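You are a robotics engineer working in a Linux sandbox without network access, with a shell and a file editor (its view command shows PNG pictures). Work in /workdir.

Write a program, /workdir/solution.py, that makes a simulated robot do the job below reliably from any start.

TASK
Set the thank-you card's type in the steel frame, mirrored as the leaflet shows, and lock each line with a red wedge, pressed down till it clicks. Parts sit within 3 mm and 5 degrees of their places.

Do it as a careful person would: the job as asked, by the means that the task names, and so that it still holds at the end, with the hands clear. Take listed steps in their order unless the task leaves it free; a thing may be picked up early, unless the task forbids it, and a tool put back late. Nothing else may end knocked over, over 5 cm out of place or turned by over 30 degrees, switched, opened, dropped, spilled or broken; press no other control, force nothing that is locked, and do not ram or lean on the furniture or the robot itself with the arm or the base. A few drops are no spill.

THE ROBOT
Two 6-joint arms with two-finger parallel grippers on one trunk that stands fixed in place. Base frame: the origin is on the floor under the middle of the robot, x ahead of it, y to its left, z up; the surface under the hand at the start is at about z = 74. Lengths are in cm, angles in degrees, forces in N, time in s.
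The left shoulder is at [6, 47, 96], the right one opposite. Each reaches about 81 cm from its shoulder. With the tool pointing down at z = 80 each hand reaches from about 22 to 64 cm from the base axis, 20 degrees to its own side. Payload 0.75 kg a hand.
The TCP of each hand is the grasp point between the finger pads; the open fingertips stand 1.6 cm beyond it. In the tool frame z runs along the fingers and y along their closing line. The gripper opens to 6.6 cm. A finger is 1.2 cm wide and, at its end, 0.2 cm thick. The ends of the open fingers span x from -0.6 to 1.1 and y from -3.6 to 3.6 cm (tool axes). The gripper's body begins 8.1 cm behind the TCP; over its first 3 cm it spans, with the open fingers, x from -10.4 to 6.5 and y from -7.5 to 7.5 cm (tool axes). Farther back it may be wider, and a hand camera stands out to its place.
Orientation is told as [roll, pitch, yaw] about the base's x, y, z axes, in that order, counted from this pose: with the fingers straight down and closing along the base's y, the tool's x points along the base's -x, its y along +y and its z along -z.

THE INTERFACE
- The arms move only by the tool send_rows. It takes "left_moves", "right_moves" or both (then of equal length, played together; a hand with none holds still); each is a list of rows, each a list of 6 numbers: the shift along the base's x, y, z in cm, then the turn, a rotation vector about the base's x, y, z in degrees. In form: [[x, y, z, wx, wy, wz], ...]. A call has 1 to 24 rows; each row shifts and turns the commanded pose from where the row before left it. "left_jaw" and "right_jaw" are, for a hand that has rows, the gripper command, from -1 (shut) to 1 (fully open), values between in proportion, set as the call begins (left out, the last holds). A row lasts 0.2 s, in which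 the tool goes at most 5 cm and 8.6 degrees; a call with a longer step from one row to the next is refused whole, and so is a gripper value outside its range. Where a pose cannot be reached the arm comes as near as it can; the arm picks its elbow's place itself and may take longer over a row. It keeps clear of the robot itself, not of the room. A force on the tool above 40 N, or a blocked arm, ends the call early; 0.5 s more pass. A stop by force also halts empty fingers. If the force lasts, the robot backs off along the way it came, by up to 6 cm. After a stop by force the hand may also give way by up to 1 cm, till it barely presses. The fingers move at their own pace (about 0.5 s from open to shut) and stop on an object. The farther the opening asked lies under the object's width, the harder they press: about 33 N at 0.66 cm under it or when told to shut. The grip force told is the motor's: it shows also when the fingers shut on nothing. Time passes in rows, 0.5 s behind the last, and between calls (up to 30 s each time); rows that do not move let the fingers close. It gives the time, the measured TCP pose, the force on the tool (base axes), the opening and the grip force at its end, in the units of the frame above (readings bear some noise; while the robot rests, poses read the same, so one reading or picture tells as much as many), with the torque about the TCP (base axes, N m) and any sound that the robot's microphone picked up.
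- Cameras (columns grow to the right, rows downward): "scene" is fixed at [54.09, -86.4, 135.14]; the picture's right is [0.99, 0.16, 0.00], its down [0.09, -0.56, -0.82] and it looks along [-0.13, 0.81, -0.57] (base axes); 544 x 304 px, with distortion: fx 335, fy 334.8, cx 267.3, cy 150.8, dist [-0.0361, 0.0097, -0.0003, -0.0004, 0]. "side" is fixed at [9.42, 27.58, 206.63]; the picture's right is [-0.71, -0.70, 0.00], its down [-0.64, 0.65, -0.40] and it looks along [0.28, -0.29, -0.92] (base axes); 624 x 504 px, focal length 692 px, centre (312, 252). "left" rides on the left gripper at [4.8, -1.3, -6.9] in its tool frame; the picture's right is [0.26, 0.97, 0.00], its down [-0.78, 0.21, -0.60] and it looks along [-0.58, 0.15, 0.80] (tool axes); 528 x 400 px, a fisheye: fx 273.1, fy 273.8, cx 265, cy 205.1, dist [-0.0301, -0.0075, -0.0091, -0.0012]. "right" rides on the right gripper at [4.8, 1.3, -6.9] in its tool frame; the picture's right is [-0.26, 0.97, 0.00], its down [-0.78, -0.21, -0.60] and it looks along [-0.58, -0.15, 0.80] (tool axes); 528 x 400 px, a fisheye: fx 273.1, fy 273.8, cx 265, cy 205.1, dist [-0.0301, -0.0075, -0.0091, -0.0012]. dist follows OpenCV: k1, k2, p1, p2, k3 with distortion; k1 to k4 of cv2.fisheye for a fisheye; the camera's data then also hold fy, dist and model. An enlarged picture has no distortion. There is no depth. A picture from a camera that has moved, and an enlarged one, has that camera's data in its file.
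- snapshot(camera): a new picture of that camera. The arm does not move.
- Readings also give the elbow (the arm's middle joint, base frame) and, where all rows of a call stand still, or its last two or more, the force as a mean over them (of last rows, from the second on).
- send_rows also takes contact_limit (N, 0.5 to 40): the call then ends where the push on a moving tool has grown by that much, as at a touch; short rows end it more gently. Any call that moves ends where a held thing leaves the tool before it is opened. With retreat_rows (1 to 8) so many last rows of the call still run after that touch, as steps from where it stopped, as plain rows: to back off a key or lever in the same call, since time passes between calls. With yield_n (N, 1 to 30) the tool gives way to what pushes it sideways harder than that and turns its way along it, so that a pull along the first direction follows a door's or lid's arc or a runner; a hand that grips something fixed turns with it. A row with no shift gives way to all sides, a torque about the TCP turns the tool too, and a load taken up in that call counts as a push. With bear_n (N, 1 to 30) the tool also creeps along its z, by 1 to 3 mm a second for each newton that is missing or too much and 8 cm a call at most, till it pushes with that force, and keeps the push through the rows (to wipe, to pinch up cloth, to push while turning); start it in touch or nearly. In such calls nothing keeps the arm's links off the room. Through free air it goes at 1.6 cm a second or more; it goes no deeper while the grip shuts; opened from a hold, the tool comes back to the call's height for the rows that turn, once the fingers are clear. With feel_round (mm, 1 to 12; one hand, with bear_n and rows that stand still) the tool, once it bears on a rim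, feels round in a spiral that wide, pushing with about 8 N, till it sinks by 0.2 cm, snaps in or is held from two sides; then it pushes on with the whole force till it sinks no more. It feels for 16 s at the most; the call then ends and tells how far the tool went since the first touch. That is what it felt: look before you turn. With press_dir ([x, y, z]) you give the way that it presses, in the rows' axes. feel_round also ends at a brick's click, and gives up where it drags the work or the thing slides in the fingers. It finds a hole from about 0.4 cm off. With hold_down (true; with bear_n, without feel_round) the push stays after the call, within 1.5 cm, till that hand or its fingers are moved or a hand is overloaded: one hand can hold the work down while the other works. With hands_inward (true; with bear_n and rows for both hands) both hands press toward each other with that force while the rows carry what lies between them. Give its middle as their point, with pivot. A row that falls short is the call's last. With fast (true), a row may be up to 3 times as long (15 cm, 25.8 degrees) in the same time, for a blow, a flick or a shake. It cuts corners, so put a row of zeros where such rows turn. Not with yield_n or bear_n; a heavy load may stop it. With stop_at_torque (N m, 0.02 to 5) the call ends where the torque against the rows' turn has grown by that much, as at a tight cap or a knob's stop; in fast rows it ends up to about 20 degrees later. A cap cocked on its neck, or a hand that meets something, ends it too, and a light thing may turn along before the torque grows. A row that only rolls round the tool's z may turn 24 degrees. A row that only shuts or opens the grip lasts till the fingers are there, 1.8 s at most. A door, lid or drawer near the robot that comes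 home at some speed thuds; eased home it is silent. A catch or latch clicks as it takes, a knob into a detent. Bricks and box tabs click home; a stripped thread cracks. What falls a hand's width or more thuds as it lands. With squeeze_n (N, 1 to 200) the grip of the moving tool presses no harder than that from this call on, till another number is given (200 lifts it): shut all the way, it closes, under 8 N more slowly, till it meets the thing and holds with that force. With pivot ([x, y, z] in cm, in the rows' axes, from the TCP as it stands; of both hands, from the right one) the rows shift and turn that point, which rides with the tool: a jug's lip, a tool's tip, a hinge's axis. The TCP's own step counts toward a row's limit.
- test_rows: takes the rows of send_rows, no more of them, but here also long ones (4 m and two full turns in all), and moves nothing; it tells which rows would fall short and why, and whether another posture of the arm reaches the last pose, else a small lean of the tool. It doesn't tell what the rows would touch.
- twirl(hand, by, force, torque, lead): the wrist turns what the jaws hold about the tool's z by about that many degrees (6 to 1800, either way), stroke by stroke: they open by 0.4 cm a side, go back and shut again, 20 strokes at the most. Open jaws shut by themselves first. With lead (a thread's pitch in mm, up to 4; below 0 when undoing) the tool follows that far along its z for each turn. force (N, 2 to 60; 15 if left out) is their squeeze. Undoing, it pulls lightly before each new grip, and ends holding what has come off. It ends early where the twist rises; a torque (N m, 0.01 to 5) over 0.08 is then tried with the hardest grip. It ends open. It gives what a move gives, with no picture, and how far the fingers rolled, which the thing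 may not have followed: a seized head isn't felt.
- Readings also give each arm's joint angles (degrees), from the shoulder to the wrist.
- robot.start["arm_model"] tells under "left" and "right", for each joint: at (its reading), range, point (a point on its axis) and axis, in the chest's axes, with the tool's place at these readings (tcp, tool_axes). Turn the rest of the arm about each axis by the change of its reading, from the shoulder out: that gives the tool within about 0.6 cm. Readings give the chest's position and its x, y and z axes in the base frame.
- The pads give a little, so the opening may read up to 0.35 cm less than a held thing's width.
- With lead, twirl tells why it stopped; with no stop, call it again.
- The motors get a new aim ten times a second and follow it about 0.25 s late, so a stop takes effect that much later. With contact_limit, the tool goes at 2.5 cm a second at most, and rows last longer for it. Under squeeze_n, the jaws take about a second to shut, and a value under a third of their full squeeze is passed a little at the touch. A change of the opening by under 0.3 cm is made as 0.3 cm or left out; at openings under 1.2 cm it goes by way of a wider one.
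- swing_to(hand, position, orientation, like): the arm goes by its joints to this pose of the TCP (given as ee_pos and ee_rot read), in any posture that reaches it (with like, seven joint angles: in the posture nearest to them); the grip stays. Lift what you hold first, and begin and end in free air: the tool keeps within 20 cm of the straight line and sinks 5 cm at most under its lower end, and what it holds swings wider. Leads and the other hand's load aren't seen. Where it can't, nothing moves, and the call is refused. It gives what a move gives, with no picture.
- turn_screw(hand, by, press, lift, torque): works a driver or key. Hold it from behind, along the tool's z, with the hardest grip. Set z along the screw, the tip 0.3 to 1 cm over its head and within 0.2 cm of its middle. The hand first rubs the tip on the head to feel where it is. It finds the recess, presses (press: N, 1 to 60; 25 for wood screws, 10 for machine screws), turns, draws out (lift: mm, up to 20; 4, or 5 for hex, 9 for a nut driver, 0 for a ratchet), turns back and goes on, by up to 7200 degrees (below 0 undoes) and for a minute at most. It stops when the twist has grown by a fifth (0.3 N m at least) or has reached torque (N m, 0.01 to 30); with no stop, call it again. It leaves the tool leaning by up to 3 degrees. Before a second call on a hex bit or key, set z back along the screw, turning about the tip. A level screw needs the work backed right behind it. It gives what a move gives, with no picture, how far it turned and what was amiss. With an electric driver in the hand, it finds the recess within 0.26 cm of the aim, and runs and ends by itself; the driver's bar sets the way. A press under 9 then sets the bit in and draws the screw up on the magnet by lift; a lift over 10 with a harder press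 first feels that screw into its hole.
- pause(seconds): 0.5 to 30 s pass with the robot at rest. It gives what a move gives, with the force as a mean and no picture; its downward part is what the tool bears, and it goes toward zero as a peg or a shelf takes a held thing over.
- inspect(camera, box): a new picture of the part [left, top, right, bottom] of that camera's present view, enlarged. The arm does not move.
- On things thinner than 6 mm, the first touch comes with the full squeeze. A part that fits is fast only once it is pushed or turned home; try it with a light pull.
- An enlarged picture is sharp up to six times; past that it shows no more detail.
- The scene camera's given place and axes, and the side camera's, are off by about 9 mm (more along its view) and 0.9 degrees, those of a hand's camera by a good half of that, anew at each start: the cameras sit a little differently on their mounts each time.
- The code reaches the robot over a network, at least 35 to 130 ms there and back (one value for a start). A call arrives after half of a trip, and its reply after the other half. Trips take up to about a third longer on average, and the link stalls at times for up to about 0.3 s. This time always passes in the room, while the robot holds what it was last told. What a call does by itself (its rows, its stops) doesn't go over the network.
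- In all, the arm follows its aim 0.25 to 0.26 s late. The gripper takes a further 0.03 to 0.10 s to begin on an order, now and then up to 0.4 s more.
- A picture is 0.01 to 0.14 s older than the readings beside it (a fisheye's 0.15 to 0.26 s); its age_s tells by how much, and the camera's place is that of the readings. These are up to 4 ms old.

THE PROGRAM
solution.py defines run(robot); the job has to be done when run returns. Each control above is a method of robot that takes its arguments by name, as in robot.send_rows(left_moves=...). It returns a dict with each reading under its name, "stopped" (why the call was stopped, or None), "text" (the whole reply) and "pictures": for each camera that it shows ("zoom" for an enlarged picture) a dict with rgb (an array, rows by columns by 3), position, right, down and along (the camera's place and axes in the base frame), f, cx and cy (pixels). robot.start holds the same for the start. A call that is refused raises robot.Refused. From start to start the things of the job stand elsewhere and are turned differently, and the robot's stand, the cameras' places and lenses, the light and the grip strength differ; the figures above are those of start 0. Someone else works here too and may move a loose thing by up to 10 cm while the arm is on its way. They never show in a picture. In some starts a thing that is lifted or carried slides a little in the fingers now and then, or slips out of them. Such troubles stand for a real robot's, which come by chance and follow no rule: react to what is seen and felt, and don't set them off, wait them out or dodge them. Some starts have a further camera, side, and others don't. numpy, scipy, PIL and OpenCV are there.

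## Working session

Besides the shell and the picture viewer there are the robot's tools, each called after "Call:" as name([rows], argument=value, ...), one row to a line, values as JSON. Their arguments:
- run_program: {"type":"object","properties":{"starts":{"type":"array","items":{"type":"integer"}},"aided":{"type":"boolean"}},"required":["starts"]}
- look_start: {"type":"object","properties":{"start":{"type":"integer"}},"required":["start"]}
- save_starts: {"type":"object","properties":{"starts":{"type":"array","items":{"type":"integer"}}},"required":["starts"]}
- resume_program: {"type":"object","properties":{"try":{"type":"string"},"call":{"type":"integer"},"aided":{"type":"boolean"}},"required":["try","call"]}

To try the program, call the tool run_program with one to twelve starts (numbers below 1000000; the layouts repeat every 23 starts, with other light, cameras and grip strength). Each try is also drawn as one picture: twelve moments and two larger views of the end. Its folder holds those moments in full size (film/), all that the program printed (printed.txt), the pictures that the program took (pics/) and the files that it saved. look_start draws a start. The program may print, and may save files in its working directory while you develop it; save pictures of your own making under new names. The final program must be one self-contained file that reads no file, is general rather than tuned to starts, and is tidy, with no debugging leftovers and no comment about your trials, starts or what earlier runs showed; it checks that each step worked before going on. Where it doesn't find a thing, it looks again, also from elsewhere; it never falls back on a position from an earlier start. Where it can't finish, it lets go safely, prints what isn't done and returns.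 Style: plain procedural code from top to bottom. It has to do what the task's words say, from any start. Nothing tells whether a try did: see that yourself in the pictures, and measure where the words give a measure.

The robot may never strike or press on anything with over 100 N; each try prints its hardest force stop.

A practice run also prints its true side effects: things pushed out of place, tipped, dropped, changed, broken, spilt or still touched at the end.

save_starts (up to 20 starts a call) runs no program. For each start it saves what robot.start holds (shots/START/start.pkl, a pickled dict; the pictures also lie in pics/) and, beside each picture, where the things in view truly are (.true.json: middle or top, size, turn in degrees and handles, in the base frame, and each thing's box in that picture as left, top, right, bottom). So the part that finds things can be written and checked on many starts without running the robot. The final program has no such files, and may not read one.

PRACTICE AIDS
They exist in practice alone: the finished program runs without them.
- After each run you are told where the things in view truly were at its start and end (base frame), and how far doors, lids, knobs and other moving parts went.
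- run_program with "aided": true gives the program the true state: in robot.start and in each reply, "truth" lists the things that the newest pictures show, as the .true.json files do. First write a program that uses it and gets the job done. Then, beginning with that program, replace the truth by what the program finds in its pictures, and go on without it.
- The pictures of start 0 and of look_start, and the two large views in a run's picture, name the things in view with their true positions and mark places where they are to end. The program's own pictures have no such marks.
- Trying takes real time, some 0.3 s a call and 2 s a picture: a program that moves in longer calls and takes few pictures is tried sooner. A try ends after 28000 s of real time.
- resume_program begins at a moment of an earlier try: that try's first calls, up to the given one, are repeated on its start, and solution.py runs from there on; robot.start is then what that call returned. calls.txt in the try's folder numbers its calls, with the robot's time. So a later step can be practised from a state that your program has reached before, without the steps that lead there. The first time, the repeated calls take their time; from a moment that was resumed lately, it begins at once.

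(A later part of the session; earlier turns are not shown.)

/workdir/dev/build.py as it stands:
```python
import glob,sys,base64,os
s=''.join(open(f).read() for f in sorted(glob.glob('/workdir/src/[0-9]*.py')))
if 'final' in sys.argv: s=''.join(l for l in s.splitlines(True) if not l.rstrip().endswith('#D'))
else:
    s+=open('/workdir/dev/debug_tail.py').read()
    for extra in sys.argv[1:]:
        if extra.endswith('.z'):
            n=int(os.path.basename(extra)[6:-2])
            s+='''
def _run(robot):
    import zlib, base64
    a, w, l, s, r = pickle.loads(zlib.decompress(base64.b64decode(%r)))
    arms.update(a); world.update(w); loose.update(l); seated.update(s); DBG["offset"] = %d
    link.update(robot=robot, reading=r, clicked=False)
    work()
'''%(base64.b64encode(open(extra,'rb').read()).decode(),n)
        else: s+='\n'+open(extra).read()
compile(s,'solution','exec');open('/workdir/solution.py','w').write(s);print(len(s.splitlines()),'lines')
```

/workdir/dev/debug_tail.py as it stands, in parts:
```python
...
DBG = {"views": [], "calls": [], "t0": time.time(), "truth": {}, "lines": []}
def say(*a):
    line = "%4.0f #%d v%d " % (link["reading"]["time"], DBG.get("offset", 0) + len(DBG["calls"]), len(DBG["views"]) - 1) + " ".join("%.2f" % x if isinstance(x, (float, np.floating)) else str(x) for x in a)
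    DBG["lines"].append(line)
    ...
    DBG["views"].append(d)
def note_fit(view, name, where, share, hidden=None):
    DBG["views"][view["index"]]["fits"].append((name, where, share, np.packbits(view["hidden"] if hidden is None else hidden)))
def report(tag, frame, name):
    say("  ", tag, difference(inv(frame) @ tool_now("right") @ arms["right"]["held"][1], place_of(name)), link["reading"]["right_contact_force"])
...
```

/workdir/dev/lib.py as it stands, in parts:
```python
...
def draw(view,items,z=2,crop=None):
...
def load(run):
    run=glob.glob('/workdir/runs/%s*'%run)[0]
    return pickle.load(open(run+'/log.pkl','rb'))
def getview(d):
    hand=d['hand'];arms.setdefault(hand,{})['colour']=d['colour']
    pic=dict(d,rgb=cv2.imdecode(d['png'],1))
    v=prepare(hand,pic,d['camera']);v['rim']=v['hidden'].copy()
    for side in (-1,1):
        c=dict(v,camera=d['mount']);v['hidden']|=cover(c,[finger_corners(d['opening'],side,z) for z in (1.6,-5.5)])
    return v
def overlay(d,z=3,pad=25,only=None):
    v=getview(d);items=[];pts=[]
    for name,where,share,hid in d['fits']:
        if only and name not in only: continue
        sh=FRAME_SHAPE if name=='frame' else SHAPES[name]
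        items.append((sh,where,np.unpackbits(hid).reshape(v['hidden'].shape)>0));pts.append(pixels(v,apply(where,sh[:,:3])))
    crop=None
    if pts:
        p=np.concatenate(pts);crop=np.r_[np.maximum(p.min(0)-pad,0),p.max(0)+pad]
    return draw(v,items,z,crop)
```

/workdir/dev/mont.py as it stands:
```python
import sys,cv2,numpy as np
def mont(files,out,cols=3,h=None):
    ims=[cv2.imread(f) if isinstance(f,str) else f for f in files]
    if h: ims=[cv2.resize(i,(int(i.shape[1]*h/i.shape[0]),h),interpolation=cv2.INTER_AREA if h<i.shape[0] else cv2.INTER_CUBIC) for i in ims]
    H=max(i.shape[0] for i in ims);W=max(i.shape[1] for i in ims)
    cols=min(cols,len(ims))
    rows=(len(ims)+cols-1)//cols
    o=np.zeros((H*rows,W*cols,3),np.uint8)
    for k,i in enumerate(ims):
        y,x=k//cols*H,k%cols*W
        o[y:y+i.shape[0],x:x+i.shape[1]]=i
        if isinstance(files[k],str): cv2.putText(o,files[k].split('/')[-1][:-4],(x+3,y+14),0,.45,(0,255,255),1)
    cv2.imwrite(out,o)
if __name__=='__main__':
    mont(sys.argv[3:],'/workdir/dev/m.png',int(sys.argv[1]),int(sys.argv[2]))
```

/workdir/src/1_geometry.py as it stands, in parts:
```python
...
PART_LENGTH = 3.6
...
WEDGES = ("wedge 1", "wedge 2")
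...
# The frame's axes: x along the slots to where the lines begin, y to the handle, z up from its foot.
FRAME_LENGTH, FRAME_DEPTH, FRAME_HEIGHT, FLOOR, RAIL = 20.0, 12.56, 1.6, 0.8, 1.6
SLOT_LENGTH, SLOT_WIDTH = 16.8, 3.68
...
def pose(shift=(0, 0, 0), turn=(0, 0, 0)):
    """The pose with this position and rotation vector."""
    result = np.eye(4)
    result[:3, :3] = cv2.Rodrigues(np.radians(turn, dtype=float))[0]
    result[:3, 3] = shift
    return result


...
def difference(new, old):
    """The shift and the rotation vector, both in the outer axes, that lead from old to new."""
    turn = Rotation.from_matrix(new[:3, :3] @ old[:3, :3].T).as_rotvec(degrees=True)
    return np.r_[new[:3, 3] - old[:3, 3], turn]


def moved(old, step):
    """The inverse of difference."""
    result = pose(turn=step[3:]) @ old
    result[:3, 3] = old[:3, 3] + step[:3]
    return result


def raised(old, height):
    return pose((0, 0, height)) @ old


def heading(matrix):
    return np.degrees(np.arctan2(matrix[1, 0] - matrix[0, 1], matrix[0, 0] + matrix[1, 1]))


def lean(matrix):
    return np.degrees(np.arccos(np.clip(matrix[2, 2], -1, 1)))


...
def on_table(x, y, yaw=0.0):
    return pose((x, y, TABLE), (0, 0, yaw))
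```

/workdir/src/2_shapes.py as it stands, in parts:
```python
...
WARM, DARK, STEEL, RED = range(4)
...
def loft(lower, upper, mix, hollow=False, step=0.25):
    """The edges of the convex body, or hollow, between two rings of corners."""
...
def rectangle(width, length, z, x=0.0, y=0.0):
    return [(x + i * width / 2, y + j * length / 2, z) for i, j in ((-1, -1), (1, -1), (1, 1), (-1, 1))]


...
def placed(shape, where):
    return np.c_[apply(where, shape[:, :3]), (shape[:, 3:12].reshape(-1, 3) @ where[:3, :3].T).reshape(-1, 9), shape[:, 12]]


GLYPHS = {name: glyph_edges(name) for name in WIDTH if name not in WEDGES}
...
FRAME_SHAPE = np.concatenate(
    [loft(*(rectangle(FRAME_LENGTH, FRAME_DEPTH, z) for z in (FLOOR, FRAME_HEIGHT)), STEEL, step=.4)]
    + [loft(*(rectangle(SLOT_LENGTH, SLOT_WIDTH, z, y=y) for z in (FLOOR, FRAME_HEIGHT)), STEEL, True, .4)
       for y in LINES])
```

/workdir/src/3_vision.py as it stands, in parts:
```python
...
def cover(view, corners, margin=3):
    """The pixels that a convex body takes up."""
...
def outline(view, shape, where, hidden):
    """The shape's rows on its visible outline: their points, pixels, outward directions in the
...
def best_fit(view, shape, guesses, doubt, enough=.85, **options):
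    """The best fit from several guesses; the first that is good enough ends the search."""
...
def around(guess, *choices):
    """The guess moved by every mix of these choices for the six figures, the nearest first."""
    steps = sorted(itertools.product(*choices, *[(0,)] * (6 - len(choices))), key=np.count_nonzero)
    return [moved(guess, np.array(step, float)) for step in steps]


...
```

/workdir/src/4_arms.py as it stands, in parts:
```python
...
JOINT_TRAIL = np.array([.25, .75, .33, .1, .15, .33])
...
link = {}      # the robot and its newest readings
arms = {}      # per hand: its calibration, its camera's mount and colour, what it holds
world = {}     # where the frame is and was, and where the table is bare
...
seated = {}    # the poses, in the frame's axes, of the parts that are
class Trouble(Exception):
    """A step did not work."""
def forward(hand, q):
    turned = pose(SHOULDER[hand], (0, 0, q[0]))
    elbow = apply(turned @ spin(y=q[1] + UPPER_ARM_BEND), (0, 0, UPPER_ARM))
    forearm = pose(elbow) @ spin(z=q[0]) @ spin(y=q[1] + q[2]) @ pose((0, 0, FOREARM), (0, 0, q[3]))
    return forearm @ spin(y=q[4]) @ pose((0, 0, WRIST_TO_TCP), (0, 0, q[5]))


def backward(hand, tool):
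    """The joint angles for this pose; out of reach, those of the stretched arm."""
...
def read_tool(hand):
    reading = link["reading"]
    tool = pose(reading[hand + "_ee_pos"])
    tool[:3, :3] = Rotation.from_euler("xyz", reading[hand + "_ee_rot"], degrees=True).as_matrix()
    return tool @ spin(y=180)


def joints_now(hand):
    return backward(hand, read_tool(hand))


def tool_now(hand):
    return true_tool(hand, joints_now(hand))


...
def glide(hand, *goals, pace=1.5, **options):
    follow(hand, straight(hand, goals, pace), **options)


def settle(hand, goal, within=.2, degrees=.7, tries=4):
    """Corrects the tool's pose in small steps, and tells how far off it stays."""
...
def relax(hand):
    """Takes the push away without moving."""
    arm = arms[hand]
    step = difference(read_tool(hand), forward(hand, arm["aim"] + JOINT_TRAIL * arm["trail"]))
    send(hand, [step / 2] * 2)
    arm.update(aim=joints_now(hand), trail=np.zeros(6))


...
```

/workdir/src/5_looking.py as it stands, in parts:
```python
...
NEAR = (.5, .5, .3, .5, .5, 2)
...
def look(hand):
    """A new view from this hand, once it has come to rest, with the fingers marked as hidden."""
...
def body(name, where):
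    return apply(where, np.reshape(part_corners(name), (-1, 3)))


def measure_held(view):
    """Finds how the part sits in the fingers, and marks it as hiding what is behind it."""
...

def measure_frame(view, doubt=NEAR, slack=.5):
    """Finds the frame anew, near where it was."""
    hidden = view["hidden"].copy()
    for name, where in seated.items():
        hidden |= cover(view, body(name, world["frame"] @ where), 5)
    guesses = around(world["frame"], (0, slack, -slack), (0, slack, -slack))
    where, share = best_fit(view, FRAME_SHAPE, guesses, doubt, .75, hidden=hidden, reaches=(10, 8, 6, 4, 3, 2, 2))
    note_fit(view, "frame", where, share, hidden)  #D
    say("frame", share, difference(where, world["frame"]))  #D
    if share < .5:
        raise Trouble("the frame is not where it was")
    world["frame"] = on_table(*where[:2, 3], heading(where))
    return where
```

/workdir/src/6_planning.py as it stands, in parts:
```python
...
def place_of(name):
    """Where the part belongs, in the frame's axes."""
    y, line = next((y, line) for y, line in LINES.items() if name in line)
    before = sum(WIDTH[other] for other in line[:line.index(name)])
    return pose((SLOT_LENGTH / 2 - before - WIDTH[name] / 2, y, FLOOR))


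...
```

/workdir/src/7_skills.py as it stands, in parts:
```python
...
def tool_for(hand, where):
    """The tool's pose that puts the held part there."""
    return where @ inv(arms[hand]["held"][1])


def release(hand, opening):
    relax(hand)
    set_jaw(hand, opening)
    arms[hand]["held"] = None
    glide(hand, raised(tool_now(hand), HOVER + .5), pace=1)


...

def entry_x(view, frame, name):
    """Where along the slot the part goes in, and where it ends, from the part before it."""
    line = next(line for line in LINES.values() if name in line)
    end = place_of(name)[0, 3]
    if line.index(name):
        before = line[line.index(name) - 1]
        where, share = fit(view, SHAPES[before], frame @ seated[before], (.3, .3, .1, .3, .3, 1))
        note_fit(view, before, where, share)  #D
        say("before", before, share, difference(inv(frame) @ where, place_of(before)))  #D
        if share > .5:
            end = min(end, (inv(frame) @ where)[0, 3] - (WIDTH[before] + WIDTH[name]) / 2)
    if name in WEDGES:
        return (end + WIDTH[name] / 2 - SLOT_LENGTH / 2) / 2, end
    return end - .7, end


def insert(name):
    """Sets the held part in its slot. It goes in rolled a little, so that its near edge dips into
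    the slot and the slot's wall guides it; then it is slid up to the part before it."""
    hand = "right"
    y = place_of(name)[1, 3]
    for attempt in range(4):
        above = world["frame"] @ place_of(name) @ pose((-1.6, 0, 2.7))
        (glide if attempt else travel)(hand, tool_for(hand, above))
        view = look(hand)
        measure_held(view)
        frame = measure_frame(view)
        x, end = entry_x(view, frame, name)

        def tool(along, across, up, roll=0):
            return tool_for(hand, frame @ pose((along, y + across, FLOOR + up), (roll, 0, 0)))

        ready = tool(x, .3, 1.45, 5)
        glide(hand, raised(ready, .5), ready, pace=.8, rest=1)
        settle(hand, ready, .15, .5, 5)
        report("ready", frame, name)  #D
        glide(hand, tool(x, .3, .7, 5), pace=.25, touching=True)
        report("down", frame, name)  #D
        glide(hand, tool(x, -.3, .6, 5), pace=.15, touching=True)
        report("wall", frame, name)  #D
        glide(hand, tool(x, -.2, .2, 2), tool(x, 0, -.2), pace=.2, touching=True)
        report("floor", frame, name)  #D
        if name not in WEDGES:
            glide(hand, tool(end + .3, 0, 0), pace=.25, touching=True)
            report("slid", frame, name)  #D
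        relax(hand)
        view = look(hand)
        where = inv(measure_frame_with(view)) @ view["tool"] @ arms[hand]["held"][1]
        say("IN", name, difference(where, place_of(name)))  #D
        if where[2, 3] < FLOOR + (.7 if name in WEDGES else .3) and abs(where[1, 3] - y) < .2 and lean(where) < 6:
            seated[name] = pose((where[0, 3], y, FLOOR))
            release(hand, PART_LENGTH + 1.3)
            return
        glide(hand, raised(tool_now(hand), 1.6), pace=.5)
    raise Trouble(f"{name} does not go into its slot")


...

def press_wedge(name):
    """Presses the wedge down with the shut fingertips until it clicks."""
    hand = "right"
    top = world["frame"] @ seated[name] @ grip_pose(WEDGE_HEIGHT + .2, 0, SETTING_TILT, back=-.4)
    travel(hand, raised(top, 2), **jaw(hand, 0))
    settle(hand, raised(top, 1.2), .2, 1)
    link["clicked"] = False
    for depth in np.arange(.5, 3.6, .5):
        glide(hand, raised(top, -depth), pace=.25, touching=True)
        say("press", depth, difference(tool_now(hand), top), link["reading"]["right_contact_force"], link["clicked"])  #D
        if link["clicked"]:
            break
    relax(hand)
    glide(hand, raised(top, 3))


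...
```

```bash
cd /workdir && python3 - <<'E'
p='src/1_geometry.py';s=open(p).read()
s=s.replace('20.0, 12.56, 1.6, 0.8, 1.6','20.0, 12.55, 1.47, 0.65, 1.6');open(p,'w').write(s)
p='src/5_looking.py';s=open(p).read()
old=s[s.index('def measure_frame('):]
new='''def measure_frame(view, doubt=NEAR, slack=.5):
    """Finds the frame anew, near where it was, by its own edges and by the type in it."""
    hidden = view["hidden"].copy()
    for name, where in seated.items():
        hidden |= cover(view, body(name, world["frame"] @ where), 5)
    shape = np.concatenate([FRAME_SHAPE[outline(view, FRAME_SHAPE, world["frame"], hidden)[0]],
                            *(placed(GLYPHS[name][::3], where) for name, where in seated.items() if name in GLYPHS)])
    guesses = around(world["frame"], (0, slack, -slack), (0, slack, -slack))
    where, share = best_fit(view, shape, guesses, doubt, .8, reaches=(10, 8, 6, 4, 3, 2, 2))
    note_fit(view, "frame", where, share, shape=shape)  #D
    say("frame", share, difference(where, world["frame"]))  #D
    if share < .45:
        raise Trouble("the frame is not where it was")
    world["frame"] = on_table(*where[:2, 3], heading(where))
    return where


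'''
s=s.replace(old,new);open(p,'w').write(s)
p='dev/debug_tail.py';s=open(p).read()
s=s.replace('def note_fit(view, name, where, share, hidden=None):\n','def note_fit(view, name, where, share, hidden=None, shape=None):\n    if shape is not None: DBG["views"][view["index"]]["shape"] = np.float32(shape)\n');open(p,'w').write(s)
p='dev/lib.py';s=open(p).read()
s=s.replace("sh=FRAME_SHAPE if name=='frame'","sh=d.get('shape',FRAME_SHAPE) if name=='frame'");open(p,'w').write(s)
p='src/7_skills.py';s=open(p).read()
old=s[s.index('def entry_x('):s.index('def press_wedge(')]
new='''def insert(name):
    """Sets the held part in its slot. It goes in rolled a little, so that its near edge dips into
    the slot and the slot's wall guides it, and it is slid up to the part before it."""
    hand = "right"
    place = place_of(name)
    for attempt in range(4):
        above = world["frame"] @ place @ pose((2, 0, 3.4))
        (glide if attempt else travel)(hand, tool_for(hand, above))
        view = look(hand)
        measure_held(view)
        frame = measure_frame(view)

        def tool(along, across, up, roll=0):
            return tool_for(hand, frame @ place @ pose((along, across, up), (roll, 0, 0)))

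        def close_up(*rest):
            along = .35
            for _ in range(2):
                glide(hand, tool(along, *rest), pace=.25, touching=True)
                short = -(inv(frame @ place) @ tool_now(hand) @ arms[hand]["held"][1])[0, 3]
                report("slid", frame, name)  #D
                if short < .06:
                    break
                along += min(short + .1, .4)

        ready = tool(-.8, .3, 1.45, 5)
        glide(hand, tool(-.8, .3, 3.2), raised(ready, .5), ready, pace=.8, rest=1)
        settle(hand, ready, .15, .5, 5)
        report("ready", frame, name)  #D
        x = -.8
        if name in WEDGES:
            close_up(.3, 1.35, 5)
            x = 0
        glide(hand, tool(x, .3, .7 - .3 * (name in WEDGES), 5), pace=.25, touching=True)
        report("down", frame, name)  #D
        glide(hand, tool(x, -.3, .6 - .3 * (name in WEDGES), 5), pace=.15, touching=True)
        report("wall", frame, name)  #D
        glide(hand, tool(x, -.2, .2, 2), tool(x, 0, -.25), pace=.2, touching=True)
        report("floor", frame, name)  #D
        if name not in WEDGES:
            close_up(0, -.15)
        relax(hand)
        view = look(hand)
        held = measure_held(view)
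        off = inv(measure_frame(view) @ place) @ held
        say("IN", name, difference(off, np.eye(4)), link["clicked"])  #D
        if off[2, 3] < (.7 if name in WEDGES else .35) and abs(off[1, 3]) < .25 and lean(off) < 6:
            seated[name] = place
            release(hand, PART_LENGTH + 1.3)
            return
        glide(hand, raised(tool_now(hand), 3.2), pace=.5)
    raise Trouble(f"{name} does not go into its slot")


'''
s=s.replace(old,new);open(p,'w').write(s)
E
ls runs/012_start0/*.z; python3 dev/build.py runs/012_start0/state_492.z; sed -n '490,495p' runs/012_start0/calls.txt; head -3 runs/012_start0/calls.txt
```

```text
runs/012_start0/state_322.z
runs/012_start0/state_362.z
runs/012_start0/state_388.z
runs/012_start0/state_414.z
runs/012_start0/state_458.z
runs/012_start0/state_492.z
1325 lines
490 753.7 s send_rows
491 755.0 s send_rows
492 756.4 s send_rows
493 761.8 s send_rows
494 765.6 s send_rows
495 766.7 s pause
1 4.2 s send_rows
2 5.3 s pause
3 5.4 s snapshot
```

Call:
resume_program(try="012_start0", call=492, aided=true)

```text
start 0: the program ran to its end; ended at 836 s after 50 calls; force stops 0; side effects: ty wedge1 is still touched; picture: runs/013_start0/film.png
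truly, at the start (base frame, cm): letter t block middle [56.2, -23.8, 75.2], turned -81.0 degrees; letter h block middle [46.5, 13.0, 75.2], turned 88.0 degrees; letter a block middle [55.3, -41.0, 75.2], turned -93.0 degrees; letter n block middle [44.5, 22.9, 75.2], turned 6.0 degrees; letter k block middle [62.1, -24.4, 75.2], turned -93.0 degrees; flower block middle [54.9, 14.1, 75.2], turned -161.0 degrees; letter y block middle [37.9, -5.0, 75.2], turned 125.0 degrees; letter o block middle [35.9, -33.5, 75.2], turned -69.0 degrees; letter u block middle [52.1, 6.1, 75.2], turned -94.0 degrees; heart block middle [44.2, -43.1, 75.2], turned -130.0 degrees; locking wedge middle [40.3, -16.5, 75.4], turned -75.0 degrees; locking wedge middle [65.1, 4.8, 75.4], turned 8.0 degrees; printing frame middle [54.5, -10.0, 74.8], turned -90.0 degrees; letter l block middle [56.5, -34.0, 75.2], turned -85.0 degrees; letter e block middle [56.5, 21.5, 75.2], turned 82.0 degrees
truly, at the end (base frame, cm): letter t block middle [50.0, -21.0, 75.8], turned -91.0 degrees; letter h block middle [50.0, -18.2, 75.8], turned -91.0 degrees; letter a block middle [50.0, -15.1, 75.8], turned -91.0 degrees; letter n block middle [50.1, -12.1, 75.8], turned -91.0 degrees; letter k block middle [50.1, -9.3, 75.8], turned -91.0 degrees; flower block middle [44.2, -20.7, 75.8], turned 89.0 degrees; letter y block middle [44.3, -17.8, 75.8], turned -91.0 degrees; letter o block middle [44.4, -14.9, 75.8], turned 89.0 degrees; letter u block middle [44.4, -12.1, 75.8], turned -91.0 degrees; heart block middle [44.4, -9.2, 75.8], turned -91.0 degrees; locking wedge middle [50.1, -6.4, 76.3], turned -91.0 degrees; locking wedge middle [35.6, -8.3, 79.7], turned -64.0 degrees; printing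 frame middle [48.7, -13.8, 74.8], turned -91.0 degrees; letter l block middle [56.5, -34.0, 75.2], turned -85.0 degrees; ink case middle [52.0, -65.0, 74.9], turned -82.0 degrees; letter e block middle [56.5, 21.5, 75.2], turned 82.0 degrees
")
<run_path>.Trouble: wedge 2 is not seen in the fingers

During handling of the above exception, another exception occurred:

Traceback (most recent call last):
  File "solution.py", line 1306, in run
    try: _run(Spy(robot))
         ~~~~^^^^^^^^^^^^
  File "solution.py", line 1325, in _run
    work()
    ~~~~^^
  File "solution.py", line 1260, in work
    persist(set_part, name)
    ~~~~~~~^^^^^^^^^^^^^^^^
  File "solution.py", line 1224, in persist
    recover()
    ~~~~~~~^^
  File "solution.py", line 1209, in recover
    raise Trouble("still holding")
<run_path>.Trouble: still holding

calls 50 views 5 real 201 sim 836.1 troubles 1
```

```bash
cd /workdir && cat > dev/lg.sh <<'E'
#!/bin/bash
grep -v "^ *File\|^    [a-z~]\|^$\|^During\|^Traceback" /workdir/runs/$1*/log.txt | cut -c1-160
E
chmod +x dev/lg.sh; dev/lg.sh 013; cat > /tmp/a.py <<'E'
exec(open('/workdir/dev/lib.py').read())
L=load('013_start0')
n=len(L['views'])
mont([overlay(L['views'][i],2,200) for i in (1,2,3,4)],'dev/m.png',2,600)
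for c in L['calls'][16:38]: print(c[0],c[2].get('time'),c[2].get('right_contact_force'),[l for l in c[2]['text'].splitlines() if 'ound' in l or 'lick' in l], [k for k in c[2] if 'sou' in k])
E
python3 /tmp/a.py
```

```text
 756 #492 v-1 checkpoint 492
 767 #496 v0 take wedge 1 1.00 [-0.2   0.15  0.18  0.   -0.   -0.1 ]
 770 #498 v0 at grip [ 0.04 -0.09  0.18  0.02  0.12 -0.07]
 771 #499 v0 shut 3.44 5.00
 780 #503 v1 held wedge 1 0.91 [-0.04 -0.02 -0.06 -0.3  -0.07  0.03]
 780 #503 v1 frame 0.52 [-0.02  0.14  0.28  0.05 -0.1   0.05]
 784 #505 v1    ready [-0.77  0.23  1.48  4.96 -0.31  0.3 ] [2.9, 1.0, -6.1]
 785 #506 v1    slid [ 0.16  0.48  1.77  5.18  0.49 -0.38] [13.7, 8.9, -4.0]
 787 #507 v1    down [ 0.01  0.41  0.86  5.16  0.63 -0.49] [-10.4, -8.2, 3.1]
 788 #508 v1    wall [-0.04  0.04  0.62  5.35  0.5  -0.41] [12.7, 7.5, -5.6]
 790 #509 v1    floor [-0.13 -0.    0.09  0.09  0.23 -0.62] [-13.0, -8.0, 2.0]
 792 #512 v2 held wedge 1 0.86 [ 0.01  0.02 -0.03 -0.17 -0.16 -0.26]
 792 #512 v2 frame 0.51 [ 0.21  0.07  0.54  0.16 -0.06  0.18]
 792 #512 v2 IN wedge 1 [-0.04 -0.17 -0.12  0.32 -0.03 -0.79] False
 796 #515 v2 checkpoint 515
 803 #520 v2 press 0.50 [ 0.12  0.32  0.35  0.79 -0.51  0.12] [-10.3, -6.6, 6.8] False
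 804 #521 v2 press 1.00 [ 0.19  0.43  0.36  1.08 -0.65  0.34] [-9.7, -7.2, 12.7] False
 805 #522 v2 press 1.50 [ 0.24  0.52  0.32  1.48 -0.78  0.47] [-11.6, -8.9, 15.8] False
 806 #523 v2 press 2.00 [ 0.52  0.8   0.31  2.04 -1.38  0.08] [-2.4, -1.9, 15.3] False
 807 #524 v2 press 2.50 [ 0.6   1.    0.25  2.47 -1.62 -0.03] [-5.0, -3.8, 19.0] False
 808 #525 v2 press 3.00 [ 0.24  1.78 -0.39  2.84 -1.95  0.36] [-4.4, 0.5, 13.0] False
 809 #526 v2 press 3.50 [ 0.23  2.09 -0.53  3.3  -2.35  0.37] [-1.9, 4.6, 14.0] False
 812 #528 v2 checkpoint 528
 812 #528 v2 plan wedge 2 6.26 left grip -28.00 49.00 to [35. -8.] -89.74
 821 #532 v3 take wedge 2 0.93 [-0.22 -0.05  0.09 -0.03  0.    2.07]
 827 #537 v3 at grip [-0.02  0.04 -0.22 -0.11  0.06 -0.2 ]
 828 #538 v3 shut 4.04 6.22
 836 #542 v4 held wedge 2 0.38 [ 0.   -0.09 -0.11  0.16  0.12 -0.04]
 836 #542 v4 TROUBLE set_part ('wedge 2',) wedge 2 is not seen in the fingers
<run_path>.Trouble: wedge 2 is not seen in the fingers
         ~~~~^^^^^^^^^^^^
<run_path>.Trouble: still holding
send_rows 790.4 [-13.0, -8.0, 2.0] [] []
send_rows 791.4 [6.8, 3.5, -3.5] [] []
pause 792.5 [7.0, 4.0, -3.6] [] []
snapshot None None [] []
send_rows 793.6 [4.4, 3.1, -4.0] [] []
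send_rows 794.9 [4.6, 3.1, -2.3] [] []
send_rows 796.5 [-0.4, 0.8, -6.1] [] []
send_rows 798.4 [-11.9, -8.2, 1.5] [] []
send_rows 799.4 [2.8, 1.5, 2.2] [] []
send_rows 800.4 [-5.1, -4.3, 1.5] [] []
send_rows 801.3 [-3.2, -2.6, -0.1] [] []
send_rows 803.3 [-10.3, -6.6, 6.8] [] []
send_rows 804.2 [-9.7, -7.2, 12.7] [] []
send_rows 805.2 [-11.6, -8.9, 15.8] [] []
send_rows 806.1 [-2.4, -1.9, 15.3] [] []
send_rows 807.1 [-5.0, -3.8, 19.0] [] []
send_rows 808.3 [-4.4, 0.5, 13.0] [] []
send_rows 809.4 [-1.9, 4.6, 14.0] [] []
send_rows 810.4 [11.1, 7.0, -2.0] [] []
send_rows 811.5 [-1.0, -0.6, -5.3] [] []
send_rows 816.4 [8.1, 2.5, 0.1] [] []
send_rows 820.2 [6.5, 2.3, -1.0] [] []
```

View /workdir/dev/m.png

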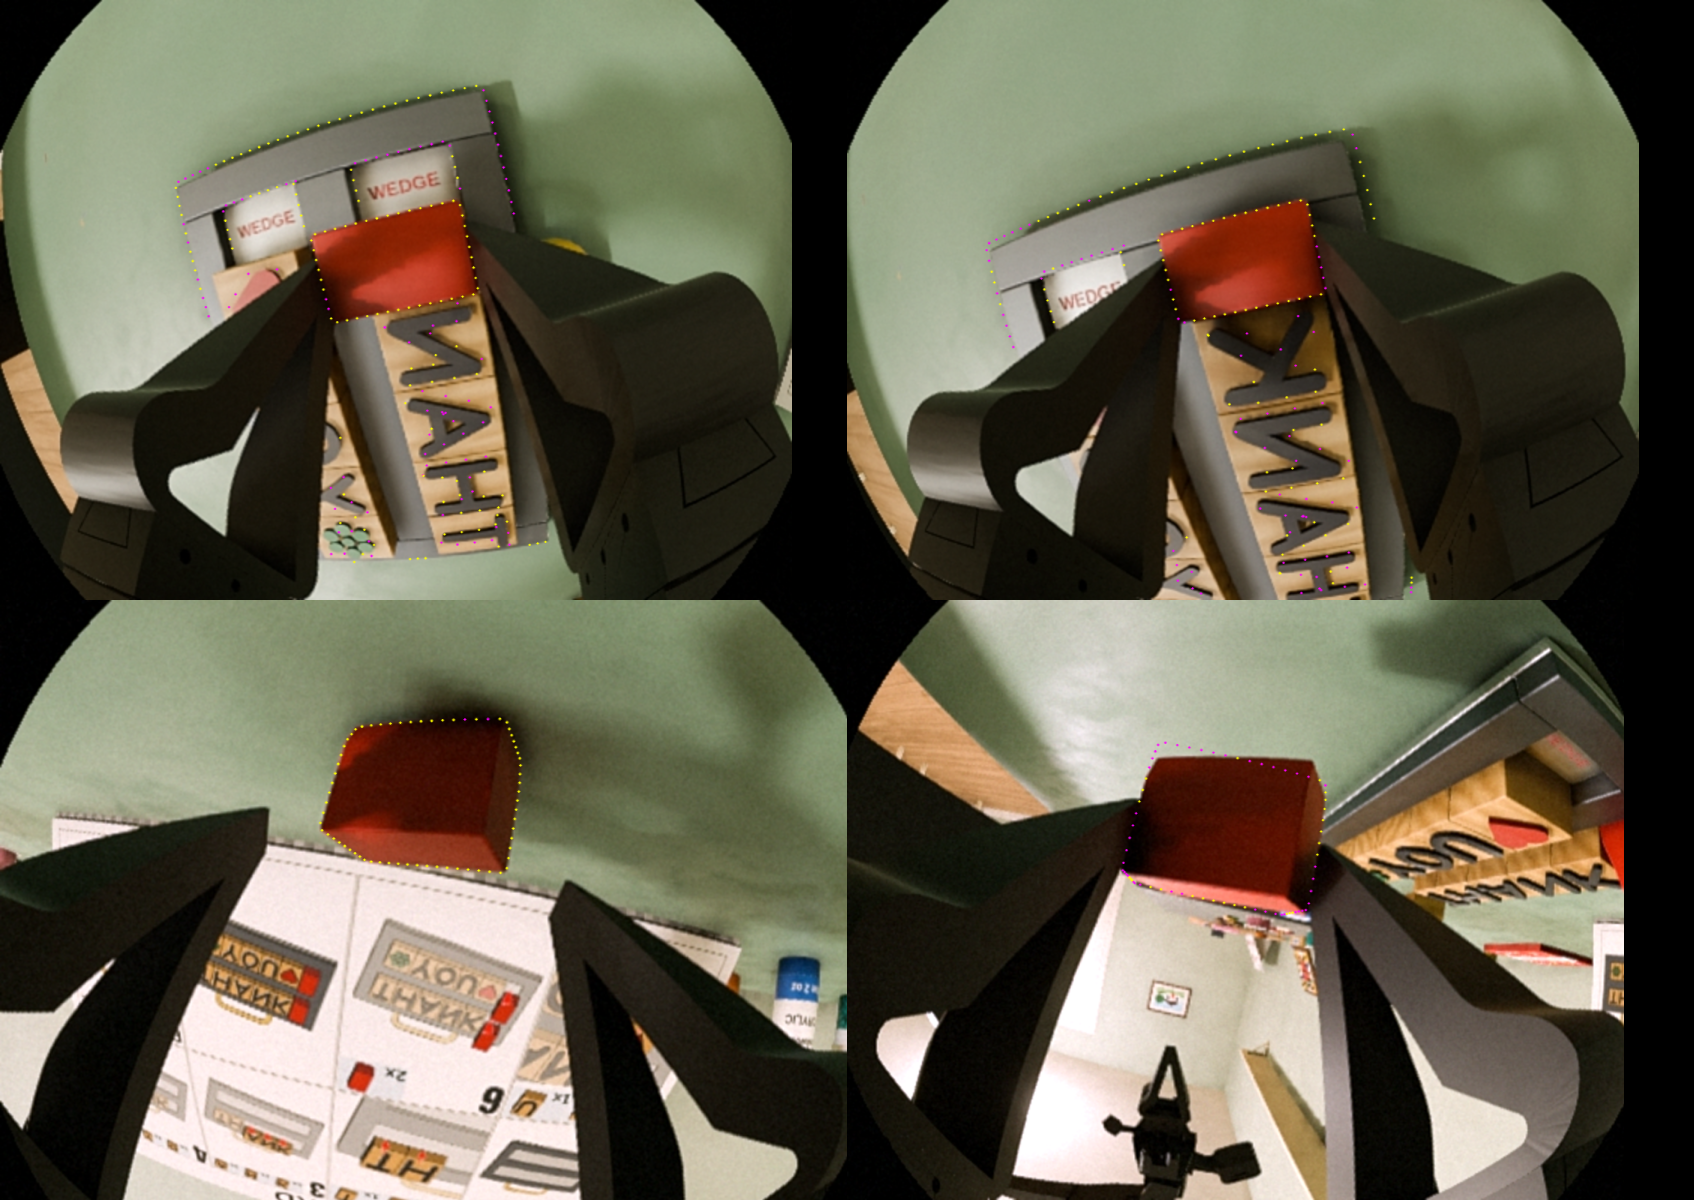

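```bash
cd /workdir && cat > /tmp/a.py <<'E'
exec(open('/workdir/dev/lib.py').read())
def jac(hand,q):
    T=forward(hand,q);return np.array([difference(forward(hand,q+np.eye(6)[k]*.01),T)/.01 for k in range(6)]).T
for run,hand in (('013_start0','right'),('011_start0','right'),('011_start0','left'),('010_start9','right')):
    L=load(run);X=[];Y=[]
    for name,kw,r,aims in L['calls']:
        if name!='send_rows' or hand+'_moves' not in kw: continue
        link['reading']=r;q=joints_now(hand);aim,trail=aims[hand]
        J=jac(hand,q)
        tau=(J[:3].T*100/100*57.3/100)@np.array(r[hand+'_contact_force'])+J[3:].T@np.array(r[hand+'_wrist_torque'])
        X.append(aim+JOINT_TRAIL*trail-q);Y.append(tau)
    X=np.array(X);Y=np.array(Y)
    print(run,hand,len(X))
    for k in range(6):
        A=np.c_[X[:,k],np.ones(len(X))];w=np.ones(len(X))
        for _ in range(5):
            c=np.linalg.lstsq(A*w[:,None],Y[:,k]*w,rcond=None)[0];e=Y[:,k]-A@c;w=1/np.sqrt(1+(e/(2*np.median(abs(e))))**2)
        print('  j',k,'Nm/deg %.3f off %.3f res %.3f range %.2f'%(c[0],c[1],np.median(abs(e)),np.ptp(X[:,k])))
L=load('013_start0');print(L['calls'][30][2]['text'])
E
python3 /tmp/a.py
```

```text
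013_start0 right 31
  j 0 Nm/deg -0.004 off 0.079 res 0.535 range 16.18
  j 1 Nm/deg -1.466 off 0.489 res 1.516 range 5.52
  j 2 Nm/deg -0.505 off 0.162 res 1.746 range 6.82
  j 3 Nm/deg -0.008 off -0.002 res 0.250 range 33.12
  j 4 Nm/deg 0.041 off 0.481 res 1.258 range 24.14
  j 5 Nm/deg -0.003 off -0.015 res 0.051 range 89.30
011_start0 right 168
  j 0 Nm/deg -0.108 off -0.026 res 0.315 range 6.26
  j 1 Nm/deg -0.857 off -0.025 res 0.898 range 6.45
  j 2 Nm/deg -0.538 off -0.045 res 1.474 range 15.74
  j 3 Nm/deg -0.035 off 0.024 res 0.186 range 10.38
  j 4 Nm/deg 0.154 off 0.049 res 0.816 range 11.13
  j 5 Nm/deg -0.002 off 0.006 res 0.069 range 166.42
011_start0 left 67
  j 0 Nm/deg -0.010 off -0.020 res 0.217 range 7.87
  j 1 Nm/deg 0.078 off 0.160 res 0.855 range 8.25
  j 2 Nm/deg -0.337 off 0.391 res 2.015 range 15.01
  j 3 Nm/deg -0.034 off -0.003 res 0.143 range 6.24
  j 4 Nm/deg 0.151 off 0.056 res 1.579 range 13.08
  j 5 Nm/deg -0.002 off 0.017 res 0.081 range 90.23
010_start9 right 29
  j 0 Nm/deg -0.085 off 0.017 res 0.190 range 4.95
  j 1 Nm/deg -0.264 off 0.352 res 0.618 range 3.16
  j 2 Nm/deg -2.020 off 0.924 res 1.226 range 5.34
  j 3 Nm/deg -0.060 off 0.045 res 0.092 range 4.69
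  j 4 Nm/deg 0.363 off 0.583 res 1.624 range 6.80
  j 5 Nm/deg -0.001 off -0.005 res 0.061 range 93.77
time: 806.1
left_ee_pos: [36.69, 39.13, 95.62]
left_ee_rot: [-6.4, -0.7, 2.5]
left_contact_force: [-0.2, -0.6, 0.0]
left_wrist_torque: [0.01, 0.01, 0.01]
left_gripper_width: 4.19
left_gripper_force: 0.0
left_joint angles: [10.6, -5.7, 0.0, 117.1, 6.6, 66.6, 10.5]
left_elbow: [8.89, 46.49, 126.4]
right_ee_pos: [51.66, -6.81, 79.88]
right_ee_rot: [0.0, 30.7, -89.9]
right_contact_force: [-2.4, -1.9, 15.3]
right_wrist_torque: [-0.15, 0.15, 0.06]
right_gripper_width: 0.0
right_gripper_force: 23.7
right_joint angles: [33.3, 52.4, 0.0, 62.2, 32.8, 52.2, 105.7]
right_elbow: [28.9, -31.99, 109.62]
right joints allow a turn about the tool's z of: [70.0, -280.0]
chest position: [-0.02, 0.0, 96.01]
chest axes: [[1.0, 0.0, 0.0004], [0.0, 1.0, 0.0001], [-0.0004, -0.0001, 1.0]]
```

```bash
cd /workdir && cat > /tmp/a.py <<'E'
exec(open('/workdir/dev/lib.py').read())
def jac(hand,q):
    T=forward(hand,q);return np.array([difference(forward(hand,q+np.eye(6)[k]*.01),T)/.01 for k in range(6)]).T
hand='right'
for run in ('011_start0','010_start9'):
    L=load(run);X=[];Y=[];Q=[]
    import pickle
    st=pickle.load(open('shots/%s/start.pkl'%run.split('start')[1],'rb'));link['reading']=st;cmd=read_tool(hand)
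    for name,kw,r,aims in L['calls']:
        if name!='send_rows' or hand+'_moves' not in kw: continue
        for row in kw[hand+'_moves']: cmd=moved(cmd,np.array(row))
        link['reading']=r;q=joints_now(hand)
        J=jac(hand,q)
        tau=(J[:3].T*57.3/100)@np.array(r[hand+'_contact_force'])+J[3:].T@np.array(r[hand+'_wrist_torque'])
        X.append(backward(hand,cmd)-q);Y.append(tau)
    X=np.array(X);Y=np.array(Y)
    print(run,hand,len(X));print(np.c_[X,Y][::8])
    for k in range(6):
        A=np.c_[X[:,k],np.ones(len(X))];w=np.ones(len(X))
        for _ in range(5):
            c=np.linalg.lstsq(A*w[:,None],Y[:,k]*w,rcond=None)[0];e=Y[:,k]-A@c;w=1/np.sqrt(1+(e/(2*np.median(abs(e))))**2)
        print('  j',k,'Nm/deg %.3f off %.3f res %.3f range %.2f'%(c[0],c[1],np.median(abs(e)),np.ptp(X[:,k])))
L=load('013_start0')
for name,kw,r,aims in L['calls'][26:34]:
    link['reading']=r;q=joints_now(hand);aim,trail=aims[hand];J=jac(hand,q)
    tau=(J[:3].T*57.3/100)@np.array(r[hand+'_contact_force'])+J[3:].T@np.array(r[hand+'_wrist_torque'])
    print(aim+JOINT_TRAIL*trail-q,tau)
E
python3 /tmp/a.py
```

```text
011_start0 right 168
[[ 0.27  0.48 -0.   -1.79 -0.83  1.72  0.41  0.09 -2.41  0.29 -1.27  0.1 ]
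 [-0.12 -0.53  0.94 -0.62 -2.54  0.27  0.79 -0.86 -0.32  0.24  0.13  0.08]
 [-0.34  0.47 -0.64 -0.8   0.07  0.45  0.04 -0.36 -2.62  0.12 -1.39  0.  ]
 [-0.18 -0.58 -0.72  1.05  0.47 -0.38 -0.06  0.94 -2.12 -0.13 -1.94 -0.11]
 [ 0.77 -0.26  0.04 -1.54 -1.58  0.79  0.15  0.42  2.39  0.11  1.93  0.14]
 [-0.34  0.96  0.63  1.81 -2.11 -2.07 -0.19 -5.46 -2.21  0.09  0.54  0.02]
 [-0.14  0.78 -1.84 -0.42  0.99  0.47  0.45 -1.74 -0.33  0.08  0.45 -0.04]
 [-0.41  0.03 -0.62  1.17 -0.48 -0.12  0.35  1.04  3.4  -0.15  2.69 -0.14]
 [-0.93  1.54 -1.32  1.76 -0.83 -2.08 -0.25 -3.55  1.48 -0.09  2.25  0.04]
 [ 0.14 -1.74  0.44  2.43  0.1  -2.46 -1.31  0.35 -5.06  0.35 -3.22  0.05]
 [-0.79  0.83 -1.07  1.26  0.78 -1.61  0.8  -1.29  0.19  0.23  0.76  0.06]
 [-0.75 -0.56 -0.93  2.22  0.07 -2.47  0.44  2.88  2.48 -0.32  0.54  0.11]
 [-0.46 -1.25 -0.62  2.01  0.3  -1.75  0.14  2.56  1.41 -0.37 -0.07 -0.08]
 [-0.47  0.64 -0.23  1.99 -0.01 -1.83 -0.15 -1.79 -1.22  0.32 -0.12  0.07]
 [-0.25 -0.12 -0.62  2.14  0.01 -2.09  0.08  0.51  1.11 -0.11  0.48  0.11]
 [-0.52  0.2   0.09  1.99 -0.22 -2.05  0.38 -1.5  -0.83  0.3   0.06  0.05]
 [-0.7   0.56 -0.91  2.24  0.27 -1.58  0.88 -0.84  2.81 -0.44  2.2  -0.1 ]
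 [-0.75  0.3   0.41  3.99 -0.68 -4.2  -0.01 -2.06 -1.78  0.28 -0.36  0.02]
 [-0.78  0.43 -0.78  2.35 -0.17 -1.74  1.1   0.39  3.27 -0.54  2.24 -0.19]
 [-0.71  1.19 -0.65  3.37  0.32 -3.77  0.37 -1.37 -0.32  0.19  0.51  0.05]
 [-0.06 -1.48  0.4   2.65 -0.53 -2.62 -1.47  0.11 -3.38  0.24 -2.46  0.07]]
  j 0 Nm/deg -0.296 off -0.080 res 0.306 range 1.99
  j 1 Nm/deg -1.070 off -0.154 res 0.870 range 3.78
  j 2 Nm/deg -1.862 off -1.132 res 1.194 range 5.62
  j 3 Nm/deg 0.009 off 0.007 res 0.175 range 5.78
  j 4 Nm/deg 0.164 off 0.023 res 0.775 range 5.10
  j 5 Nm/deg -0.007 off -0.004 res 0.070 range 6.27
010_start9 right 29
[[ 0.48  0.19  0.27 -1.84 -0.91  1.96  0.26  0.03 -2.38  0.27 -1.25  0.12]
 [-0.15 -0.79  1.82 -0.93 -3.61  0.36  0.15 -0.97  0.5   0.22  0.75  0.15]
 [ 0.22  0.57 -2.07 -0.75  0.5   0.28 -0.65  2.59  4.92 -0.1   3.8  -0.1 ]
 [ 0.64 -0.07 -0.94 -0.93  0.02  0.98 -0.21  1.46  1.57 -0.09  0.09 -0.07]]
  j 0 Nm/deg -0.356 off 0.144 res 0.123 range 1.39
  j 1 Nm/deg -0.062 off 0.349 res 0.582 range 2.77
  j 2 Nm/deg -3.232 off -0.935 res 0.832 range 3.88
  j 3 Nm/deg -0.074 off -0.040 res 0.096 range 4.13
  j 4 Nm/deg 0.306 off 0.447 res 1.875 range 4.11
  j 5 Nm/deg 0.011 off -0.008 res 0.067 range 3.94
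[ 0.09  0.27 -0.49  0.14  0.3  -0.12] [ 0.19  0.71  1.27 -0.2   0.83 -0.07]
[-0.17  1.45 -0.14 -0.33 -0.2  -0.11] [ 1.11 -1.98  1.57  0.09  2.23  0.04]
[-0.15  1.81  0.13 -0.46 -0.63  0.04] [ 0.62 -5.49 -0.36  0.4   2.03  0.04]
[-0.1   2.21  0.13 -0.76 -0.84  0.29] [ 0.67 -6.87 -0.54  0.5   2.49  0.03]
[-0.16  2.46  0.43 -0.89 -0.47  0.03] [ 0.16 -8.52 -3.91  0.98  0.32  0.03]
[-0.23  2.83  0.48 -1.12 -0.42 -0.04] [  0.4  -10.27  -4.21   1.12   0.81  -0.03]
[-1.04  2.52  0.69 -1.38  0.26 -0.05] [ 2.04 -7.32 -3.28  1.19  0.43 -0.02]
[-1.27  2.87  0.58 -1.64  0.63  0.01] [ 2.83 -8.67 -4.93  1.68 -0.28  0.03]
```

```bash
cd /workdir && cat > /tmp/a.py <<'E'
exec(open('/workdir/dev/lib.py').read())
def jac(hand,q):
    T=forward(hand,q);return np.array([difference(forward(hand,q+np.eye(6)[k]*.01),T)/.01 for k in range(6)]).T
hand='right';X=[];Y=[]
for run in ('011_start0','012_start0','013_start0'):
    L=load(run);prev=None
    for name,kw,r,aims in L['calls']:
        if name!='send_rows' or hand+'_moves' not in kw: continue
        link['reading']=r;q=joints_now(hand);J=jac(hand,q)
        tau=(J[:3].T*57.3/100)@np.array(r[hand+'_contact_force'])+J[3:].T@np.array(r[hand+'_wrist_torque'])
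        tot=np.sum(kw[hand+'_moves'],0)
        if prev and 0<norm(tot[:3])<2 and norm(tot[3:])<6:
            X.append(backward(hand,moved(forward(hand,prev[0]),tot))-q);Y.append(tau-prev[1])
        prev=q,tau
X=np.array(X);Y=np.array(Y);print(len(X))
im=[]
for k in range(6):
    A=X[:,k:k+1];w=np.ones(len(X))
    for _ in range(5):
        c=np.linalg.lstsq(A*w[:,None],Y[:,k]*w,rcond=None)[0];e=Y[:,k]-A@c;w=1/np.sqrt(1+(e/(2*np.median(abs(e))))**2)
    print('  j',k,'Nm/deg %.3f res %.3f range %.2f corr %.2f'%(c[0],np.median(abs(e)),np.ptp(X[:,k]),np.corrcoef(X[:,k],Y[:,k])[0,1]))
    p=np.full((300,300,3),255,np.uint8)
    for x,y in zip(X[:,k],Y[:,k]): cv2.circle(p,(int(150+140*x/abs(X[:,k]).max()),int(150-140*y/abs(Y[:,k]).max())),2,(0,0,0),-1)
    cv2.putText(p,'%d x%.2f y%.2f'%(k,abs(X[:,k]).max(),abs(Y[:,k]).max()),(3,14),0,.5,(0,0,255),1);im.append(p)
mont(im,'dev/m.png',6)
E
python3 /tmp/a.py
```

```text
150
  j 0 Nm/deg -0.456 res 0.534 range 1.91 corr -0.22
  j 1 Nm/deg -1.027 res 0.871 range 4.22 corr -0.60
  j 2 Nm/deg -4.175 res 0.817 range 3.56 corr -0.86
  j 3 Nm/deg 0.145 res 0.213 range 1.61 corr 0.08
  j 4 Nm/deg -0.180 res 1.282 range 1.77 corr 0.11
  j 5 Nm/deg -0.152 res 0.054 range 2.39 corr -0.69
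```

```bash
cd /workdir && cat > /tmp/a.py <<'E'
exec(open('/workdir/dev/lib.py').read())
V=[]
for run in ('011_start0','012_start0','013_start0'):
  L=load(run)
  for i,d in enumerate(L['views']):
    fr=[f for f in d['fits'] if f[0]=='frame']
    if not fr or not d['held']: continue
    v=getview(d)
    for f in d['fits']:
        if f[0]==d['held'][0]: v['hidden']|=cover(v,body(f[0],f[1]))
    rgb=cv2.GaussianBlur(v['rgb'],(0,0),1.0);r,g,b=np.moveaxis(rgb,2,0)
    v['green']=-(2*g-r-b)/(r+g+b+30)
    V.append((v,d))
F0=raised(on_table(47.22,-13.52,-89.8),.1)
outer=loft(*(rectangle(FRAME_LENGTH, FRAME_DEPTH, z) for z in (FLOOR, FRAME_HEIGHT)), STEEL, step=.4);inner=FRAME_SHAPE[len(outer):]
def test(tag,om,doubt,gs=3,k=400,show=False):
    R=[];ims=[]
    for v,d in V:
        v=dict(v);v['mixes']=v['mixes'].copy()
        if om=='green': v['mixes'][...,WARM]=k*v['green']
        o=outer.copy()
        if om=='green': o[:,12]=WARM
        FS=np.r_[o,inner] if om else inner
        hidden=v['hidden'].copy()
        for n in d['seated']: hidden|=cover(v,body(n,F0@place_of(n)),5)
        sh=np.concatenate([FS[outline(v,FS,F0,hidden)[0]],*(placed(GLYPHS[n][np.arange(len(GLYPHS[n]))//2%gs==0],place_of(n)) for n in d['seated'] if n in GLYPHS)])
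        G=moved(F0,np.array([.15,-.2,0,0,0,.4]))
        w,s=best_fit(v,sh,around(G,(0,.5,-.5),(0,.5,-.5)),doubt,.8,reaches=(10,8,6,4,3,2,2))
        p=place_of(d['held'][0]);R.append(np.r_[difference(inv(F0)@w@p,p),s])
        if show: ims.append(draw(v,[(sh,w)],2))
    R=np.array(R);print(tag,'mean',R.mean(0),'std',R.std(0),'max',abs(R-np.median(R,0)).max(0))
    if show: print(R);mont([ims[i] for i in (1,11,21,24)],'dev/m.png',2,600)
T=(.5,.5,.03,.05,.05,2)
test('steel',"steel",NEAR);test('steel tight','steel',T);test('green','green',NEAR);test('none tight',None,T);test('green tight 1','green',T,1);test('green tight','green',T,2,show=True)
E
python3 /tmp/a.py
```

```text
steel mean [-0.07  0.02  0.11 -0.05 -0.07 -0.06  0.68] std [0.08 0.08 0.09 0.1  0.14 0.11 0.07] max [0.15 0.17 0.25 0.24 0.39 0.23 0.15]
steel tight mean [-0.05 -0.    0.01 -0.   -0.    0.05  0.6 ] std [0.08 0.05 0.   0.   0.   0.15 0.1 ] max [0.18 0.12 0.01 0.   0.   0.41 0.19]
green mean [-0.04  0.01  0.06 -0.05 -0.05 -0.03  0.8 ] std [0.07 0.05 0.03 0.09 0.1  0.1  0.07] max [0.16 0.09 0.09 0.18 0.31 0.29 0.15]
none tight mean [-0.04 -0.    0.   -0.   -0.    0.11  0.7 ] std [0.09 0.05 0.   0.   0.   0.17 0.12] max [0.22 0.12 0.01 0.   0.   0.29 0.28]
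green tight 1 mean [-0.04  0.    0.01 -0.   -0.    0.04  0.7 ] std [0.08 0.05 0.01 0.   0.   0.17 0.1 ] max [0.18 0.1  0.01 0.   0.01 0.49 0.21]
green tight mean [-0.04  0.01  0.01 -0.    0.    0.03  0.72] std [0.07 0.05 0.01 0.   0.   0.16 0.1 ] max [0.16 0.1  0.02 0.   0.01 0.5  0.2 ]
[[ 0.03 -0.05  0.01 -0.   -0.    0.03  0.88]
 [-0.02 -0.09  0.01 -0.   -0.    0.1   0.9 ]
 [ 0.   -0.04  0.   -0.   -0.   -0.05  0.85]
 [ 0.01 -0.07  0.01 -0.   -0.    0.05  0.89]
 [ 0.    0.01  0.01 -0.    0.   -0.02  0.77]
 [ 0.02 -0.01  0.01 -0.    0.   -0.01  0.75]
 [ 0.05  0.01  0.01 -0.    0.   -0.03  0.69]
 [-0.02 -0.01  0.   -0.   -0.    0.04  0.7 ]
 [ 0.02  0.06  0.01  0.   -0.   -0.17  0.62]
 [ 0.02  0.02  0.   -0.   -0.    0.08  0.66]
 [-0.15 -0.03  0.01  0.   -0.    0.13  0.8 ]
 [-0.13 -0.05  0.01  0.   -0.    0.33  0.78]
 [-0.16 -0.03  0.02  0.   -0.   -0.    0.74]
 [-0.17 -0.06  0.01  0.   -0.    0.16  0.73]
 [-0.12  0.03  0.02  0.   -0.    0.29  0.68]
 [-0.17 -0.02  0.02  0.   -0.    0.13  0.64]
 [-0.06  0.02  0.01 -0.    0.   -0.21  0.65]
 [-0.12  0.07  0.02  0.    0.    0.49  0.56]
 [-0.03  0.03  0.02 -0.    0.    0.    0.64]
 [-0.01  0.08  0.02 -0.    0.   -0.11  0.62]
 [-0.02  0.04  0.01 -0.    0.   -0.07  0.69]
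 [-0.03  0.04  0.03 -0.    0.01 -0.12  0.51]
 [ 0.05  0.06  0.01 -0.   -0.   -0.01  0.66]
 [ 0.02  0.07  0.01 -0.   -0.   -0.06  0.72]
 [ 0.02  0.07  0.02  0.    0.   -0.16  0.76]]
```

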